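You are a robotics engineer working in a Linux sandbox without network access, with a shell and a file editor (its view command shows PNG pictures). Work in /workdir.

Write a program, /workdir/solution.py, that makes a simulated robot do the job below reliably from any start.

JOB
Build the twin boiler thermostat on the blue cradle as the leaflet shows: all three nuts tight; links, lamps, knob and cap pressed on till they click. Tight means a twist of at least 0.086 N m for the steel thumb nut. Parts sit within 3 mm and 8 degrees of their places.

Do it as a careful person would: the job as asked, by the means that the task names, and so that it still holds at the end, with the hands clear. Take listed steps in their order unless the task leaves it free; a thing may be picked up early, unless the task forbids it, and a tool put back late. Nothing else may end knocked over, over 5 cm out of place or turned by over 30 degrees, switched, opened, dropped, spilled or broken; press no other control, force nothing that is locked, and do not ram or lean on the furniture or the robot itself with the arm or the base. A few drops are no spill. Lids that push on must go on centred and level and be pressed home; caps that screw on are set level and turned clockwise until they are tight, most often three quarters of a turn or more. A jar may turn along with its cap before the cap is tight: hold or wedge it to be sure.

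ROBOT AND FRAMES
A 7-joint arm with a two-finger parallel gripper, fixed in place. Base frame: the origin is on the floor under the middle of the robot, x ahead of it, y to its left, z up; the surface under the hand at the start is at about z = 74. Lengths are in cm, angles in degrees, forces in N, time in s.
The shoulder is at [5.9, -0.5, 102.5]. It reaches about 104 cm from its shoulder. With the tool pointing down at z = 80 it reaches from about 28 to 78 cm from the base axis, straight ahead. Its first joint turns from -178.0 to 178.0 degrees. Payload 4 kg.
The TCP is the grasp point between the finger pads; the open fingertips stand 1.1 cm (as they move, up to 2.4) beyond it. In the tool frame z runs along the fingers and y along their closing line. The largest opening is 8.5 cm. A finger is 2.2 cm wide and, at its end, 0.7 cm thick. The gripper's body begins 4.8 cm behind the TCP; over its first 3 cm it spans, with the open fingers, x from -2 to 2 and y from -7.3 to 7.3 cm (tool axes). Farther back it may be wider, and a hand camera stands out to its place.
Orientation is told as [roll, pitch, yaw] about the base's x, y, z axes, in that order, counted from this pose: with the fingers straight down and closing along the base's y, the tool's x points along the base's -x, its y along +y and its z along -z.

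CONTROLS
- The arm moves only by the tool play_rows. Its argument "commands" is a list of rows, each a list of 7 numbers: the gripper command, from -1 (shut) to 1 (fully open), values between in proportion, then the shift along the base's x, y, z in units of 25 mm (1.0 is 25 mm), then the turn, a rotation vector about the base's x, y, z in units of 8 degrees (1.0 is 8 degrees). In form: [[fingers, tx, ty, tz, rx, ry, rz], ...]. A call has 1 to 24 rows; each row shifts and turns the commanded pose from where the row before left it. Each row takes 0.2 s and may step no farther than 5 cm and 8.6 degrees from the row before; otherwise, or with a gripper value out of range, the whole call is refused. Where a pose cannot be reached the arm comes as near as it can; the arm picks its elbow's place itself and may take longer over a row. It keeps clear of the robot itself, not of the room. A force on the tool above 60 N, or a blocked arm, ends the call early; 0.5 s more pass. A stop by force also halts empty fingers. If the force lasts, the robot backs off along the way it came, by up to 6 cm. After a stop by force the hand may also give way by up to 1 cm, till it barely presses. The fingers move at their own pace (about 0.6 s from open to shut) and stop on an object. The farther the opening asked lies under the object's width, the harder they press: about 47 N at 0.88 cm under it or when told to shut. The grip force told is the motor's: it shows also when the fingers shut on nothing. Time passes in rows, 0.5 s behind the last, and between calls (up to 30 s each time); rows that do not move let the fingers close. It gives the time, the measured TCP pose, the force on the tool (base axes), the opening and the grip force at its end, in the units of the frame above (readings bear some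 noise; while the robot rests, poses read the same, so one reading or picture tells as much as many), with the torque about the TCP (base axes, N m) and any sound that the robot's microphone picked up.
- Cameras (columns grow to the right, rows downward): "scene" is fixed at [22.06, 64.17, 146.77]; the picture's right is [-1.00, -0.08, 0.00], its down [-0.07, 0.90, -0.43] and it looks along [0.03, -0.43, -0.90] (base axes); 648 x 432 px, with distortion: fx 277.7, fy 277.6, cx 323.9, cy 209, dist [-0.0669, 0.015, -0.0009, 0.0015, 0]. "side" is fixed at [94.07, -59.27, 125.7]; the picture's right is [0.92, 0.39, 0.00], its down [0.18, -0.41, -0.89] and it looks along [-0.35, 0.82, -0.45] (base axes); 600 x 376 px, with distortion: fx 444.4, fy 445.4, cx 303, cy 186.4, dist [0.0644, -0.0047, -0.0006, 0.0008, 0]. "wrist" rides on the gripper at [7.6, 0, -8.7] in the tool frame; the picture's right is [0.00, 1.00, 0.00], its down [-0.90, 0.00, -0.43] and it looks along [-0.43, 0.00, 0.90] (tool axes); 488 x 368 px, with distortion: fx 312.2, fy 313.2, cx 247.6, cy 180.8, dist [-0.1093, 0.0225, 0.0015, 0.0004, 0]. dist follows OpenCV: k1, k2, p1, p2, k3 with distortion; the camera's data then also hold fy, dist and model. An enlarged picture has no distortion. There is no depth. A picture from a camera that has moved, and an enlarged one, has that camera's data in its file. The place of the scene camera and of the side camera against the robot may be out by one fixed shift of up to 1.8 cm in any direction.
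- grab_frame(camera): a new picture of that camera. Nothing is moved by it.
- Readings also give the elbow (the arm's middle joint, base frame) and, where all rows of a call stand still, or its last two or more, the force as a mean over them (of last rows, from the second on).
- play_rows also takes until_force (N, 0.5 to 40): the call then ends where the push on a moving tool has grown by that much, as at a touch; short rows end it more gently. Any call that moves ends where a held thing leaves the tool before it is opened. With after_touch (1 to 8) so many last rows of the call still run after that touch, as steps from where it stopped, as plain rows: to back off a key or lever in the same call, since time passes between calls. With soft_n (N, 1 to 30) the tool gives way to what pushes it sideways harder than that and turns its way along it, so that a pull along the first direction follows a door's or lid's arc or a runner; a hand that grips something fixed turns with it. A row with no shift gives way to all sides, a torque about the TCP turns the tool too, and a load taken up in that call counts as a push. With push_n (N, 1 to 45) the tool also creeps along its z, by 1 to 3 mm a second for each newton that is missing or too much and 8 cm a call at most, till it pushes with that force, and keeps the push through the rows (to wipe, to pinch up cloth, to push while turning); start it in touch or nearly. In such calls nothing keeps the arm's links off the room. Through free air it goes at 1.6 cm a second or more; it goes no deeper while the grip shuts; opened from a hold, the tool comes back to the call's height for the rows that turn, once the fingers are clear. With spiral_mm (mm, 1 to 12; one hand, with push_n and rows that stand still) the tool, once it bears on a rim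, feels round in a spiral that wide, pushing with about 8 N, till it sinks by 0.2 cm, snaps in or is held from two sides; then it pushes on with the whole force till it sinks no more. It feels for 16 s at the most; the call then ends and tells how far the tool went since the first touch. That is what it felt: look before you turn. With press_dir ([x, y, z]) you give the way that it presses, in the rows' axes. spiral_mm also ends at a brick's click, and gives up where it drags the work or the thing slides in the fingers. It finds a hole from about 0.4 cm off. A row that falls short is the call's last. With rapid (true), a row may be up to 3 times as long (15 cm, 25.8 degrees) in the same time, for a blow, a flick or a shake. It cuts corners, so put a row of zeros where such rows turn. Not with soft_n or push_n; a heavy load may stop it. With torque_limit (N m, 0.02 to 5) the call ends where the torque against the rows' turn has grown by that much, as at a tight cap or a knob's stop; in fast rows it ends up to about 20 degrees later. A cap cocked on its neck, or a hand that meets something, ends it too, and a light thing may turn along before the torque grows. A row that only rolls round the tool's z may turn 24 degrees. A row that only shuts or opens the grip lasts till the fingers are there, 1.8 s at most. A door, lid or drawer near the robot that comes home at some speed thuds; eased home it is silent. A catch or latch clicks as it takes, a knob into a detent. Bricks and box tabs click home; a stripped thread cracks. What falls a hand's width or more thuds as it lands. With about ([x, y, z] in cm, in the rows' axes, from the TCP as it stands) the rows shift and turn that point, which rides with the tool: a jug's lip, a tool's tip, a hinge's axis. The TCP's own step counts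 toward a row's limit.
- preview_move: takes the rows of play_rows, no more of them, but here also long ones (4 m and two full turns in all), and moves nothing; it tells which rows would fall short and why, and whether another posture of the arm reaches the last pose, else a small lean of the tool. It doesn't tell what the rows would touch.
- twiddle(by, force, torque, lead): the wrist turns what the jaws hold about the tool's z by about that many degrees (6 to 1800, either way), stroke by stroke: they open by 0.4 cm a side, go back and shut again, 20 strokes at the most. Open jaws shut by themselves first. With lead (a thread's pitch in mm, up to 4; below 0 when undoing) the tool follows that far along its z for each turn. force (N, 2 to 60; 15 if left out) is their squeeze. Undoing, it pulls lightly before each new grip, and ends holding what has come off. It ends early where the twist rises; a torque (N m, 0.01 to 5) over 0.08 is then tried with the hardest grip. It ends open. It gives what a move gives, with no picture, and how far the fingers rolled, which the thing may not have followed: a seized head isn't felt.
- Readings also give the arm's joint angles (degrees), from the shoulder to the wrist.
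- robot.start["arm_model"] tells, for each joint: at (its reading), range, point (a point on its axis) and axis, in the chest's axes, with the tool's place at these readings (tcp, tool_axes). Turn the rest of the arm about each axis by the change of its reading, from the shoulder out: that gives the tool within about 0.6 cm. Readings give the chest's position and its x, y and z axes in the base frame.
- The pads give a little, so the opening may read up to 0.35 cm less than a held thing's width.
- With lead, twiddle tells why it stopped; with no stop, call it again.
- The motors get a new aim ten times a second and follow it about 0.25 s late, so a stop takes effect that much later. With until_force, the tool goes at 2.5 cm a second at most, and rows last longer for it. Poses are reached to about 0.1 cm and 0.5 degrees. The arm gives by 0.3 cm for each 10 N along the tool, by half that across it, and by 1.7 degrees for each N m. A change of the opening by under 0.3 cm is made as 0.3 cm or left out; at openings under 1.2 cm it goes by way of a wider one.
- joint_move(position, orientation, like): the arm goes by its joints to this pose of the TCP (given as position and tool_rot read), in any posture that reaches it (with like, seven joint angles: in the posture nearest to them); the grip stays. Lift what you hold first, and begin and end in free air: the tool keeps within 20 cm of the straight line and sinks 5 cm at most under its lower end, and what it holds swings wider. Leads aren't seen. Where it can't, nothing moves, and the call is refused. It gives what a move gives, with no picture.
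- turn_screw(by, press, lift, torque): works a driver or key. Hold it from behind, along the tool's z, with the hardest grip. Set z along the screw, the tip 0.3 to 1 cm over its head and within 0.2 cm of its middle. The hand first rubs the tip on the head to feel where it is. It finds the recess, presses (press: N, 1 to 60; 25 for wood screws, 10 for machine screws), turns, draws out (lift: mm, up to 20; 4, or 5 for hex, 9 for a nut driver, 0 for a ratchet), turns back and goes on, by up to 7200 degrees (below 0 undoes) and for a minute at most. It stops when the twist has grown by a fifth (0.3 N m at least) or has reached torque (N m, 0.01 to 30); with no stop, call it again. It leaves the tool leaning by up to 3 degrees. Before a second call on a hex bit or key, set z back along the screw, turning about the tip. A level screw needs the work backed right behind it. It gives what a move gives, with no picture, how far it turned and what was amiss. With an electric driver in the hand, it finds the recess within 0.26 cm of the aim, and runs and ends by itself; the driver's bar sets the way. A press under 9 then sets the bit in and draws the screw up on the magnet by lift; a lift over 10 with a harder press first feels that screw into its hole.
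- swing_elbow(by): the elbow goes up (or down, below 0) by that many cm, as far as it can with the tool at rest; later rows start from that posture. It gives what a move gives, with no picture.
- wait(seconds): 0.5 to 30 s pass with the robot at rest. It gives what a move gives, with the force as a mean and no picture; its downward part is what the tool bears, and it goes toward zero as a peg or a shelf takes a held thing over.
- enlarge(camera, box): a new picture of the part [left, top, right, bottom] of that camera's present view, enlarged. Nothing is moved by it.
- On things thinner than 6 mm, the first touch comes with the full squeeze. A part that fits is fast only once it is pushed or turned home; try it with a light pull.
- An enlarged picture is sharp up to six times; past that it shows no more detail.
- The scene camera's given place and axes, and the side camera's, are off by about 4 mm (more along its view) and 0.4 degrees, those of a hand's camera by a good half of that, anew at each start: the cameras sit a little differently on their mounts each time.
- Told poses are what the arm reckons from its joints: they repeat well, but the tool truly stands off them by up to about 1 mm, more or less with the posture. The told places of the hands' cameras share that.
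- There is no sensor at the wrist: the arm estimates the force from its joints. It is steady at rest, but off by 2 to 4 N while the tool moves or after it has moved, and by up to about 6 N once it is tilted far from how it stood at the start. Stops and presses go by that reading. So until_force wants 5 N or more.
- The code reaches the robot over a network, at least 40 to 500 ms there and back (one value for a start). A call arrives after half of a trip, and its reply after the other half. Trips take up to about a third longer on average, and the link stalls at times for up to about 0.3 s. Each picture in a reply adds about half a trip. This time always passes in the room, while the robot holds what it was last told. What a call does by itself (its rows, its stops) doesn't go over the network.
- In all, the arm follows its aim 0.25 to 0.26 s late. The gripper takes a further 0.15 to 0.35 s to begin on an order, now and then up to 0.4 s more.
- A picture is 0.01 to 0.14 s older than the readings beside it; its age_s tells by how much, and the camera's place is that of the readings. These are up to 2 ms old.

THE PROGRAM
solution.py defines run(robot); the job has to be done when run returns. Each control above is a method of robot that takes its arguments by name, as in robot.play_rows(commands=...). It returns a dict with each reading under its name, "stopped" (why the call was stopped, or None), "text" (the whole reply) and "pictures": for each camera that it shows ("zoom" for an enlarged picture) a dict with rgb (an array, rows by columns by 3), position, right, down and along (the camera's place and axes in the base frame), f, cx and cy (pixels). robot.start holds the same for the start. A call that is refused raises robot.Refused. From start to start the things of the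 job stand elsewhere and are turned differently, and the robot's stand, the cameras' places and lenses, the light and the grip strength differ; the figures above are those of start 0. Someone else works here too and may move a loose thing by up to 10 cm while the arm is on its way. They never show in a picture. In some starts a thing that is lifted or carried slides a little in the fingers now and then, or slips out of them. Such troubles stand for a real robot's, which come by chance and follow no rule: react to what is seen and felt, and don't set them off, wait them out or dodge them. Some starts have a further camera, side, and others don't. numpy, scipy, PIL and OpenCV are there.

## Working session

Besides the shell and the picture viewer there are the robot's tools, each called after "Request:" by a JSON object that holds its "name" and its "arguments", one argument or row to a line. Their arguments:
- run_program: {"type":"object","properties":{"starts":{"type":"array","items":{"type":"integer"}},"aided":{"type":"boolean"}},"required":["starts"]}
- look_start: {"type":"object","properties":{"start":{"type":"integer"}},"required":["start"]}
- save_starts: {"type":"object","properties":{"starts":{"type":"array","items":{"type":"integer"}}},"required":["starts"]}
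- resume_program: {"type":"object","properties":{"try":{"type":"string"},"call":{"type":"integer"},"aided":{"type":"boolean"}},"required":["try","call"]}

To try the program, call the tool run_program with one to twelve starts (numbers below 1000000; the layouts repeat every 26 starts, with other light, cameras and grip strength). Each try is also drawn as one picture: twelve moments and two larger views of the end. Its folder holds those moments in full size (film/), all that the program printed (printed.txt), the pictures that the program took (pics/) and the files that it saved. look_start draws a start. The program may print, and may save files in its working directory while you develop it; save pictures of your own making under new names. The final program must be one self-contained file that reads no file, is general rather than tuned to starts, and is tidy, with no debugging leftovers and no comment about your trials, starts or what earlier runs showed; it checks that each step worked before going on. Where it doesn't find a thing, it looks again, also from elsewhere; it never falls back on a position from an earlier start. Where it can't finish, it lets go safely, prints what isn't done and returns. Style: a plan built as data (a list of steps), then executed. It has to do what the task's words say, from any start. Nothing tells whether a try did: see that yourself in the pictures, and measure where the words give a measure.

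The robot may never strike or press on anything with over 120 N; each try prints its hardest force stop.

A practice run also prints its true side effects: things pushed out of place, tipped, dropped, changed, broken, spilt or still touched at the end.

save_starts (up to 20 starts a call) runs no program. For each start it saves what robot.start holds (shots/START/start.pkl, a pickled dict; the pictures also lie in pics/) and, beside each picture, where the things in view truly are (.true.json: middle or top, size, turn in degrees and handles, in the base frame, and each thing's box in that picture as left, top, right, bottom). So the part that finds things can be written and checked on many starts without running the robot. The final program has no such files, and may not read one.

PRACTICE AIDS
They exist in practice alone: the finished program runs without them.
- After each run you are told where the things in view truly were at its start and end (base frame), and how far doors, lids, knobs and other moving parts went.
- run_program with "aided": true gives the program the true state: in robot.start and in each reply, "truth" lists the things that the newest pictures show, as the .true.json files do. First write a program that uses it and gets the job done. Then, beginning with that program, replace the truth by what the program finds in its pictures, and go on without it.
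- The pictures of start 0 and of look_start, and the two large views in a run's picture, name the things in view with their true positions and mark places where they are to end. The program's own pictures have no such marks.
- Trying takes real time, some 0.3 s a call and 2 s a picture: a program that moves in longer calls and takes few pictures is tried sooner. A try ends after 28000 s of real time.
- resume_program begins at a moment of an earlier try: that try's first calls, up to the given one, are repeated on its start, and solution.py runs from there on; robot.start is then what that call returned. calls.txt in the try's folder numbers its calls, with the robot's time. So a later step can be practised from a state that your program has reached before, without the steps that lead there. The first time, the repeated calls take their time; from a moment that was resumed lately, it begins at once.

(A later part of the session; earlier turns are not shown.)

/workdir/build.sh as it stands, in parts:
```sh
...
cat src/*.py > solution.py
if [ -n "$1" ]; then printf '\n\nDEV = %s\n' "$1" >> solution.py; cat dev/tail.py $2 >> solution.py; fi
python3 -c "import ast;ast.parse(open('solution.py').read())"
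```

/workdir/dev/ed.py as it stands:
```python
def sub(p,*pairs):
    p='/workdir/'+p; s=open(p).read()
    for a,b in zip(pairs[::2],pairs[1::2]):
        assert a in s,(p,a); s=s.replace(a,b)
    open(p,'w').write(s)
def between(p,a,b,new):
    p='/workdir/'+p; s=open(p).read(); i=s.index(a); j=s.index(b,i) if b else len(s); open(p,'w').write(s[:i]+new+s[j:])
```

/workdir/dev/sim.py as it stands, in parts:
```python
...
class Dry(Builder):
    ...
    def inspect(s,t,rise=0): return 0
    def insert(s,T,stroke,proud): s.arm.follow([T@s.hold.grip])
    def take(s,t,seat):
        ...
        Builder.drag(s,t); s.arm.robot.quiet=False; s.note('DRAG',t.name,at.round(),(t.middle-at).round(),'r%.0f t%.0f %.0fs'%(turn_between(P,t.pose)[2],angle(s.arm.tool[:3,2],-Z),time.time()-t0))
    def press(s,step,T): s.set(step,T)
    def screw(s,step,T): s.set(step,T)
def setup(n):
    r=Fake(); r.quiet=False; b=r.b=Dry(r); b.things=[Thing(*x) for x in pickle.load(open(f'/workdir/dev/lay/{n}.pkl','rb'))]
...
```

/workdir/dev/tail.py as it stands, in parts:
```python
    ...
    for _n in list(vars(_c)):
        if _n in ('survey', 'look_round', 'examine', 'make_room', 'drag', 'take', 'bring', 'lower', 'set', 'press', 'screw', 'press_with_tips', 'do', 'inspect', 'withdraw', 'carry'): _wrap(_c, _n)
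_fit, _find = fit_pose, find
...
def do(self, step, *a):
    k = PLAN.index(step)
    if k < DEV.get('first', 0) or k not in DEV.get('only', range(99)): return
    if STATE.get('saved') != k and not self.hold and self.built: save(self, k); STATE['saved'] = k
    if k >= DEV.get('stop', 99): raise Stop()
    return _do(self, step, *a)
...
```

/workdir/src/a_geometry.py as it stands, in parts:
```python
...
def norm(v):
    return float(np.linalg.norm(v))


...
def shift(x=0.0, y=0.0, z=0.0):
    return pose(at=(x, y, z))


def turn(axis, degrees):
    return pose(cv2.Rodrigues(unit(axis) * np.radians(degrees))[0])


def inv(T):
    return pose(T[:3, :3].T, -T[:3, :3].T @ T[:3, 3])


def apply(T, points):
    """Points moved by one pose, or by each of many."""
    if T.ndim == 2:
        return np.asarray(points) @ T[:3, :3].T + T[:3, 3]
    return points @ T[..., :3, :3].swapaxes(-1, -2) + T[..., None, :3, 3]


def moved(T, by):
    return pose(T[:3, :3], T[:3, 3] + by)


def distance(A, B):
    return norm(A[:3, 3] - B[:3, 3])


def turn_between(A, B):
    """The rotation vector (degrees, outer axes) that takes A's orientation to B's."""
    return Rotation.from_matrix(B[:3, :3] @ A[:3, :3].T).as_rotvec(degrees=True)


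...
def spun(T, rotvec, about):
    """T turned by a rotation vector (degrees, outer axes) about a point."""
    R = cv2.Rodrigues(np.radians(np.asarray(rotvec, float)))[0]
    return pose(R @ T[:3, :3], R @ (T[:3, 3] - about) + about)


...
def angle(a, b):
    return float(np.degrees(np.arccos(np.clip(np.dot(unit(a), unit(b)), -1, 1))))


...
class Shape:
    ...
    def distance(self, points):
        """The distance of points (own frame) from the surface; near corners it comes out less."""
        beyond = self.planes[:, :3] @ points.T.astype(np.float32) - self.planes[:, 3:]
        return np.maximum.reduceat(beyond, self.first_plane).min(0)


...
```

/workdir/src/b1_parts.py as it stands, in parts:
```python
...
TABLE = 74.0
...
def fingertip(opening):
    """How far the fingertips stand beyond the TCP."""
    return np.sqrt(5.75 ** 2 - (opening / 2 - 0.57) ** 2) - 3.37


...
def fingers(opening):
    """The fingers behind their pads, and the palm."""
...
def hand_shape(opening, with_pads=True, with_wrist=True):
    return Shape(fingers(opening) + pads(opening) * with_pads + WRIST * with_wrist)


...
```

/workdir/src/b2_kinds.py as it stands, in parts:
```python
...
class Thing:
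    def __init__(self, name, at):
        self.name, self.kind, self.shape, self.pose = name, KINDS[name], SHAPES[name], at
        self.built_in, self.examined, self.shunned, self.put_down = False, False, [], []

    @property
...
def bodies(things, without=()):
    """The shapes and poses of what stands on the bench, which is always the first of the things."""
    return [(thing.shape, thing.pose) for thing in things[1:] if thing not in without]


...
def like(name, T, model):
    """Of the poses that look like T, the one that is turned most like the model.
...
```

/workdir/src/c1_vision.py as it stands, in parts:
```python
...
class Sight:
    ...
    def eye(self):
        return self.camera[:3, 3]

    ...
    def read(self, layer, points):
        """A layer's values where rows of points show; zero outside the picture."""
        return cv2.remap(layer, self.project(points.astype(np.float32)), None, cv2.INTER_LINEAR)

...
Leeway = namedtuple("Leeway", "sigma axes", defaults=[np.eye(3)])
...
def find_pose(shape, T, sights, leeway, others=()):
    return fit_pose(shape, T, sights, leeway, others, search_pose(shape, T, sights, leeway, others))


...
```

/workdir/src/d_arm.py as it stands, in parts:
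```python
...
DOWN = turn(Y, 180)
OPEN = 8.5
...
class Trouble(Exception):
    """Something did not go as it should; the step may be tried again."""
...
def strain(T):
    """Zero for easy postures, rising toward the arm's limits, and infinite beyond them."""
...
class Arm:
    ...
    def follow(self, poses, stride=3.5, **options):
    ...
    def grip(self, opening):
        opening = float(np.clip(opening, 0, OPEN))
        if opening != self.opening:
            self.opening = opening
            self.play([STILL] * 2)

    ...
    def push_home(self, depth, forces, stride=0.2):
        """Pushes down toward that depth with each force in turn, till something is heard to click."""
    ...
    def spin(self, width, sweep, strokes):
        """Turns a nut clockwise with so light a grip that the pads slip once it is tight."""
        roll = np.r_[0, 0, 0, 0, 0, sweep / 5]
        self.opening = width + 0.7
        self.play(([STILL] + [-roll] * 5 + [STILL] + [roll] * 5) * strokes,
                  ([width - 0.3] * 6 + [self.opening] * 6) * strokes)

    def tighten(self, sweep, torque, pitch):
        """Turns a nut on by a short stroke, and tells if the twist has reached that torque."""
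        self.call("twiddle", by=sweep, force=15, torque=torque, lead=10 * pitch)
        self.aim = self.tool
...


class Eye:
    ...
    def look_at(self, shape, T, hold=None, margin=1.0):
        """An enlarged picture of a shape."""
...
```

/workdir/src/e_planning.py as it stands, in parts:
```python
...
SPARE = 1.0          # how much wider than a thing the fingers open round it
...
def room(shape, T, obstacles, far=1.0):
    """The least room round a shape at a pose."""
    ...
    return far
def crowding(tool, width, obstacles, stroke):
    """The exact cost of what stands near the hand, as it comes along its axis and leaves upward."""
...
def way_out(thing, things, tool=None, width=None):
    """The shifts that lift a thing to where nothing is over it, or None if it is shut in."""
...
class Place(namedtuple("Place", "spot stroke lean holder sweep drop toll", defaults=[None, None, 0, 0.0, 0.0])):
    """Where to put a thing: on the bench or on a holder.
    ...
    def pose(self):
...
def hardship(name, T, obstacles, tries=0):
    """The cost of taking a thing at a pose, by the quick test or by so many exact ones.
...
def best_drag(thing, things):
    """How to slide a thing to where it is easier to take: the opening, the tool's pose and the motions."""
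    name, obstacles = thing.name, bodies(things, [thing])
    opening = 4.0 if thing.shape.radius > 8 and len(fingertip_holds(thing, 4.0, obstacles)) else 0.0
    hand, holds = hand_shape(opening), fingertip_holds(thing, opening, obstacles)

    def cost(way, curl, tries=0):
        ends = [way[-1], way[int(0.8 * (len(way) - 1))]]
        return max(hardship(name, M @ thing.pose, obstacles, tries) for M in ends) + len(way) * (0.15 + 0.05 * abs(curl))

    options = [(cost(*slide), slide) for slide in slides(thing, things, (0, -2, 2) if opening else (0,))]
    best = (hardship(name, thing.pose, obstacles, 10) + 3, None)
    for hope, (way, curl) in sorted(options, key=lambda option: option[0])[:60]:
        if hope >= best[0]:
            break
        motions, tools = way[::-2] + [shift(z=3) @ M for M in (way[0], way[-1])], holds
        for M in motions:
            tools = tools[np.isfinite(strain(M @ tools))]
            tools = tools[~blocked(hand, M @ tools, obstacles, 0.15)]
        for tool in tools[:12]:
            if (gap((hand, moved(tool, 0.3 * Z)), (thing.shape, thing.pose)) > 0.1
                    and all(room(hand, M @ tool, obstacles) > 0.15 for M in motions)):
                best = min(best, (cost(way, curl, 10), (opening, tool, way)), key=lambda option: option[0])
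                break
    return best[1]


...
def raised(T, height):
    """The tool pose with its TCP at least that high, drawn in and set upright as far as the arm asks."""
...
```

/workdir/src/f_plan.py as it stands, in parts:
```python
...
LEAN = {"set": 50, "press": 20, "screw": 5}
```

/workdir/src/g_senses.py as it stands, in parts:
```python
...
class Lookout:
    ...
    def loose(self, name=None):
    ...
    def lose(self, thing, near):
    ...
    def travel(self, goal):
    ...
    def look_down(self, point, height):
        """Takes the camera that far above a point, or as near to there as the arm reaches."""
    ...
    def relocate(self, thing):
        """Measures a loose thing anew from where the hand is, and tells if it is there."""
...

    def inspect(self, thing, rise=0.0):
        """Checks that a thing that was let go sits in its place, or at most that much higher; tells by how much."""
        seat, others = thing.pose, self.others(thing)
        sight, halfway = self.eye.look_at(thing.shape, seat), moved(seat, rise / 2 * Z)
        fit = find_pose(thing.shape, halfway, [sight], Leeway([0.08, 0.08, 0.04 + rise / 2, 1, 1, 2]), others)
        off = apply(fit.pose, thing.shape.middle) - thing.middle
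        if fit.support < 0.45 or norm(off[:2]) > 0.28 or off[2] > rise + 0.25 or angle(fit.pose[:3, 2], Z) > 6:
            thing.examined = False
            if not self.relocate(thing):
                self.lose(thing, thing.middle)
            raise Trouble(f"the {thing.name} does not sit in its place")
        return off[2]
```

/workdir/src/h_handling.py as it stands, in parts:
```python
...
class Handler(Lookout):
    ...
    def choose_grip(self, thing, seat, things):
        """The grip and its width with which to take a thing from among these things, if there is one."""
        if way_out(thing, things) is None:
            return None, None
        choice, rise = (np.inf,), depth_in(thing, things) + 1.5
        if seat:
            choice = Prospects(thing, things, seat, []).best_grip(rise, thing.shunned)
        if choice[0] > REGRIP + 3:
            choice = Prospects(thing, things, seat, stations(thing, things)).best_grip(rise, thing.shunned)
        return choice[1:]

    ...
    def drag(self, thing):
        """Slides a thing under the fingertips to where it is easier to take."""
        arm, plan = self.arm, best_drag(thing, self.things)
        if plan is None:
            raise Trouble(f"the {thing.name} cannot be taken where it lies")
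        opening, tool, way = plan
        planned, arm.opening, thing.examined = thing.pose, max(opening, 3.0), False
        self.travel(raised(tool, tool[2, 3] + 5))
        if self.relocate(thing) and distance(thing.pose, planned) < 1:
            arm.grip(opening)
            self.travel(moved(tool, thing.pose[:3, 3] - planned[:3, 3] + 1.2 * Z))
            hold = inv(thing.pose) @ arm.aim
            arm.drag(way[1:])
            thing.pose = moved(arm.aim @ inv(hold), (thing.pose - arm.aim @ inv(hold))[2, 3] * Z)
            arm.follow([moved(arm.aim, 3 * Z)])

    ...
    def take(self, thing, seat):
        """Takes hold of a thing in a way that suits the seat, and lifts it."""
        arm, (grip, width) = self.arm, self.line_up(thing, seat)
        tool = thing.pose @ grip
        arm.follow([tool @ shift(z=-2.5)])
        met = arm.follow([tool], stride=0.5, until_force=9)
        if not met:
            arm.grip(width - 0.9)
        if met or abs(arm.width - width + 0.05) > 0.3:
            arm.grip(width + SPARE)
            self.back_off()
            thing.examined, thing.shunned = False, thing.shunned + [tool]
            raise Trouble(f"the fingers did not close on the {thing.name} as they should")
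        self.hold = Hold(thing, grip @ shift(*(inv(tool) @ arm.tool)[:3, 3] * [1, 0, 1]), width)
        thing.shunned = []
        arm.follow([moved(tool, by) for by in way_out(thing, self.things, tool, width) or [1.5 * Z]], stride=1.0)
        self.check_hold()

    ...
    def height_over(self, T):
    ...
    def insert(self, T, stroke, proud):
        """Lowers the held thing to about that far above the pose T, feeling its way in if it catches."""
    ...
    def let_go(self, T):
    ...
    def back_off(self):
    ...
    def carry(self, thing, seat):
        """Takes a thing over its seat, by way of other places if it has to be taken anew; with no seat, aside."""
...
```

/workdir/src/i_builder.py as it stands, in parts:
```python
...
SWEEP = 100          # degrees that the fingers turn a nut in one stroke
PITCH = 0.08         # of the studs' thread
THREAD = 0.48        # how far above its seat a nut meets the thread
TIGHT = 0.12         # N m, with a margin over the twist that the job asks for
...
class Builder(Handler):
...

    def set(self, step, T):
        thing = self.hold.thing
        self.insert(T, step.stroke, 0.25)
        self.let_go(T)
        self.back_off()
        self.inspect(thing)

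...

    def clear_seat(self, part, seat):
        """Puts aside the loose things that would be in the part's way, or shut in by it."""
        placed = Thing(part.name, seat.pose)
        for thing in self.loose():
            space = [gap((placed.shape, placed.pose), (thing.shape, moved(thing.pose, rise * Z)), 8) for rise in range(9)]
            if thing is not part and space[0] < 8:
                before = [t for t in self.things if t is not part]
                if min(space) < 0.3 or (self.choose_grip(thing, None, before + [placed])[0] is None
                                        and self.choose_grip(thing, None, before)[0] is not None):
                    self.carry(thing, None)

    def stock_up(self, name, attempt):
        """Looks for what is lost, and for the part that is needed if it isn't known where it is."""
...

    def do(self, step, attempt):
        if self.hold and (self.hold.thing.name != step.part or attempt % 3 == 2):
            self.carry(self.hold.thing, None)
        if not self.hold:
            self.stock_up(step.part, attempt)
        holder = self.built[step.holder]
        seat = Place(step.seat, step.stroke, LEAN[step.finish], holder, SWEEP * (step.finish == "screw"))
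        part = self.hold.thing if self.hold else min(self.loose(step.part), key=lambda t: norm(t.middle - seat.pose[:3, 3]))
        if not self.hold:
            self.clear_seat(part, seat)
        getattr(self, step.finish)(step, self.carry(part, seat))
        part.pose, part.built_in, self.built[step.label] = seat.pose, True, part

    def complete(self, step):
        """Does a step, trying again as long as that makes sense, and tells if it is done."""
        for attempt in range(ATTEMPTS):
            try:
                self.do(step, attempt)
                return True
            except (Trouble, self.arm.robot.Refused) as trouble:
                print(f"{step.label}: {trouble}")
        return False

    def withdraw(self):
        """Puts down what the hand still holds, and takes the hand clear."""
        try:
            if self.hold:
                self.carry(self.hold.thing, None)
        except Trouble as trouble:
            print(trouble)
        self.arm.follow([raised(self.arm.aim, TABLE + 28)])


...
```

```bash
cd /workdir && python3 - <<'EOF'
exec(open('dev/ed.py').read())
between('src/i_builder.py','    def set(','    def clear_seat','''    def put(self, step, T):
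        """Lowers the held part onto its seat and lets it go; tells if it was heard to click."""
        arm, home = self.arm, False
        self.insert(T, step.stroke, {"set": 0.25, "press": step.stroke - 0.2, "screw": THREAD + 0.15}[step.finish])
        if step.finish == "press":
            home = arm.push_home(self.height_over(T), (22, 40))
        if step.finish == "screw":
            arm.follow([moved(spun(arm.aim, -SWEEP * Z, T[:3, 3]), -0.2 * Z)])
        self.let_go(T)
        self.back_off()
        return home

    def set(self, step, part):
        self.inspect(part)

    def press(self, step, part):
        """Presses on a part's top with the shut fingers."""
        self.inspect(part, step.stroke)
        arm, top = self.arm, part.pose @ shift(z=part.shape.high[2] + fingertip(0))
        tool = min((top @ turn(Z, a) @ DOWN for a in range(0, 360, 15)),
                   key=lambda T: norm(turn_between(arm.tool, T)) / 90 + strain(T)
                   - 5 * room(hand_shape(0.0), moved(T, -0.3 * Z), self.others(part), 0.4))
        arm.grip(0)
        self.travel(moved(tool, 3 * Z))
        home = arm.push_home(arm.tool[2, 3] - tool[2, 3], (30, 40, 40), stride=0.3)
        left = arm.tool[2, 3] - tool[2, 3]
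        self.back_off()
        arm.grip(OPEN / 2)
        if not home and (left > 0.15 or self.inspect(part, step.stroke) > 0.15):
            raise Trouble(f"the {part.name} does not go home")

    def screw(self, step, nut):
        """Runs a nut down with light strokes, and has the wrist confirm that it is tight."""
        self.inspect(nut, step.stroke)
        arm, axis, width, others = self.arm, nut.pose[:3, 3], nut.kind.pinches[0].width, self.others(nut)
        homes = [moved(turn(Z, a) @ DOWN, axis + (fingertip(width) + 0.3) * Z) for a in range(0, 360, 10)]
        home = min(homes, key=lambda T: norm(turn_between(arm.tool, T)) / 200 + max(
            min(crowding(tool, width, others, 2) + strain(tool), 9)
            for tool in (spun(T, -a * Z, axis) for a in range(0, SWEEP + 1, 25))))
        arm.opening, tight = width + 0.7, False
        self.travel(moved(home, 4 * Z))
        for turned in range(SWEEP, int(1.7 * 360 * THREAD / PITCH), 2 * SWEEP):
            arm.follow([home], stride=1.0)
            if turned > 0.8 * 360 * THREAD / PITCH or nut.turned:
                arm.follow([spun(home, -0.3 * SWEEP * Z, axis)])
                tight = arm.tighten(0.4 * SWEEP, TIGHT, PITCH)
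                if tight:
                    break
                arm.follow([home])
            arm.spin(width, SWEEP, 2)
        nut.turned = True
        self.back_off()
        if self.inspect(nut, step.stroke) > 0.3 or not tight:
            raise Trouble("the nut does not get tight")

''')
between('src/i_builder.py','    def do(','    def complete','''    def do(self, step, attempt):
        if self.hold and (self.hold.thing.name != step.part or attempt % 3 == 2):
            self.carry(self.hold.thing, None)
        if not self.hold:
            self.stock_up(step.part, attempt)
        seat = Place(step.seat, step.stroke, LEAN[step.finish], self.built[step.holder], SWEEP * (step.finish == "screw"))
        part = self.hold.thing if self.hold else min(self.loose(step.part), key=lambda t: distance(t.pose, seat.pose))
        x, y, z = part.pose[:3, 3] - seat.pose[:3, 3]
        begun = (not self.hold and step.finish != "set" and np.hypot(x, y) < 0.35 and z < step.stroke
                 and angle(part.pose[:3, 2], Z) < 8 and (step.finish == "screw" or attempt % 3 < 2))
        if begun:
            part.pose = like(part.name, seat.pose, part.pose)
            self.look_down(part.middle, 18)
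        elif not self.hold:
            self.clear_seat(part, seat)
        if begun or not self.put(step, self.carry(part, seat)):
            getattr(self, step.finish)(step, part)
        part.pose, part.built_in, self.built[step.label] = seat.pose, True, part

''')
sub('src/i_builder.py','''        except Trouble as trouble:
            print(trouble)
        self.arm.follow([raised(self.arm.aim, TABLE + 28)])
''','''        except (Trouble, self.arm.robot.Refused) as trouble:
            print(trouble)
        if self.hold:
            self.arm.follow([moved(self.arm.aim, (TABLE - self.arm.aim[2, 3]) * Z)], 0.5, until_force=7)
            self.let_go(self.arm.tool @ inv(self.hold.grip))
            self.back_off()
        self.arm.follow([raised(self.arm.aim, TABLE + 28)])
''')
sub('src/b2_kinds.py','''        self.built_in, self.examined, self.shunned, self.put_down = False, False, [], []
''','''        self.built_in = self.examined = self.turned = False
        self.shunned, self.put_down, self.dragged_from = [], [], []
''')
between('src/g_senses.py','    def inspect(',None,'''    def inspect(self, thing, rise=0.0):
        """Checks that a thing that was let go sits in its place, or at most that much higher; tells by how much."""
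        halfway, leeway = moved(thing.pose, rise / 2 * Z), Leeway([0.08, 0.08, 0.04 + rise / 2, 1, 1, 2])
        sights = []
        for again in (False, True):
            if again:
                self.look_down(thing.middle, 18 + thing.shape.radius)
            sights.append(self.eye.look_at(thing.shape, thing.pose))
            fit = find_pose(thing.shape, halfway, sights, leeway, self.others(thing))
            off = apply(fit.pose, thing.shape.middle) - thing.middle
            if fit.support > 0.45 and norm(off[:2]) < 0.28 and off[2] < rise + 0.25 and angle(fit.pose[:3, 2], Z) < 6:
                return off[2]
        thing.examined = self.relocate(thing)
        if not thing.examined:
            self.lose(thing, thing.middle)
        raise Trouble(f"the {thing.name} does not sit in its place")
''')
sub('src/e_planning.py','''        return max(hardship(name, M @ thing.pose, obstacles, tries) for M in ends) + len(way) * (0.15 + 0.05 * abs(curl))
''','''        been = sum(distance(T, ends[0] @ thing.pose) + norm(turn_between(T, ends[0] @ thing.pose)) / 3 < 2.5
                   for T in thing.dragged_from)
        return (max(hardship(name, M @ thing.pose, obstacles, tries) for M in ends)
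                + len(way) * (0.15 + 0.05 * abs(curl)) + 3 * been)
''','(0, -2, 2) if opening','(0, -1.5, 1.5, -3, 3) if opening')
sub('src/h_handling.py','''            hold = inv(thing.pose) @ arm.aim
''','''            hold = inv(thing.pose) @ arm.aim
            thing.dragged_from.append(thing.pose)
''','''        if way_out(thing, things) is None:
''','''        if way_out(thing, things) is None or hardship(thing.name, thing.pose, bodies(things, [thing])) >= 30:
''','''        if met or abs(arm.width - width + 0.05) > 0.3:
            arm.grip(width + SPARE)
            self.back_off()
''','''        if met or abs(arm.width - width + 0.05) > 0.3:
            empty = arm.width < width - 0.7
            arm.grip(width + SPARE)
            self.back_off()
            if empty and thing.shunned:
                self.mirages.append(thing)
                self.lose(thing, thing.middle)
''')
sub('dev/tail.py',"'set', 'press', 'screw', 'press_with_tips'","'put', 'press', 'screw'")
sub('dev/sim.py',"""    def press(s,step,T): s.set(step,T)
    def screw(s,step,T): s.set(step,T)
""","","s.arm.follow([T@s.hold.grip])","s.arm.follow([T@s.hold.grip]); s.arm.push_home=lambda *a,**k:True")
EOF
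timeout 560 ./all.sh 21 0 1 22
```

```text
== 21 22s hood: DRAG hood [96. 17. 77.] [  3. -19.   0.] r-57 t50 2s take(w5.8 t45) TROUBLE there is no clear way for the hand | FAILED
== 1 21s 
== 0 48s back plate: MOVE sleeve(w1.7 t0) take(w5.8 t0) | left terminal block: take(w1.4 t0) take(w3.6 t0) | control thermostat: take(w4.2 t0) take(w4.2 t60) | hood: DRAG hood [96. 17. 77.] [-14.  -5.   0.] r23 t40 3s take(w5.8 t15)
== 22 35s safety limiter: take(w1.0 t15) take(w4.2 t60)
```

```bash
cd /workdir; ls; wc -l src/*; cat build.sh all.sh
```

```text
all.sh
build.sh
det.py
dev
dev_common.py
lg.sh
mont.py
pics
plan_t.py
res.sh
runs
shots
sl.sh
solution.py
src
start0
t.py
t1.py
v.png
v2.png
xb.sh
   250 src/a_geometry.py
   158 src/b1_parts.py
   136 src/b2_kinds.py
   255 src/c1_vision.py
   180 src/c2_finding.py
   213 src/d_arm.py
   380 src/e_planning.py
    30 src/f_plan.py
   179 src/g_senses.py
   177 src/h_handling.py
   147 src/i_builder.py
  2105 total
#!/bin/bash
# ./build.sh            -> final solution.py
# ./build.sh "dict(..)" [extra.py] -> with the dev tail
cd /workdir
cat src/*.py > solution.py
if [ -n "$1" ]; then printf '\n\nDEV = %s\n' "$1" >> solution.py; cat dev/tail.py $2 >> solution.py; fi
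python3 -c "import ast;ast.parse(open('solution.py').read())"
#!/bin/bash
# all.sh N.. : dry runs, two at a time
cd /workdir; echo "$@" | tr ' ' '\n' | OMP_NUM_THREADS=1 xargs -P2 -I{} python3 -m dev.sim {} 2>&1 | cut -c1-${W:-700}
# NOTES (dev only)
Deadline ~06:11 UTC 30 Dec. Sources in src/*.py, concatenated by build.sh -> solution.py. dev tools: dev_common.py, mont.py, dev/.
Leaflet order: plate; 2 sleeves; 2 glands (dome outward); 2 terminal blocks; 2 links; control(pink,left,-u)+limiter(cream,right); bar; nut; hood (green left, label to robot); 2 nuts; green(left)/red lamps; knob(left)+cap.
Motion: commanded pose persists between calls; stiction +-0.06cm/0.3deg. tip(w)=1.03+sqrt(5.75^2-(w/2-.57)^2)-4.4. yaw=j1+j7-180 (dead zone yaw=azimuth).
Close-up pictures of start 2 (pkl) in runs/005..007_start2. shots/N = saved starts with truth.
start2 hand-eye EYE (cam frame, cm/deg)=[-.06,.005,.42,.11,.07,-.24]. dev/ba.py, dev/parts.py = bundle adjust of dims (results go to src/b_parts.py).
enlarge reply has NO arm readings. run_program output costs ~1.4k tokens per start: ALWAYS try one start before a batch.
```

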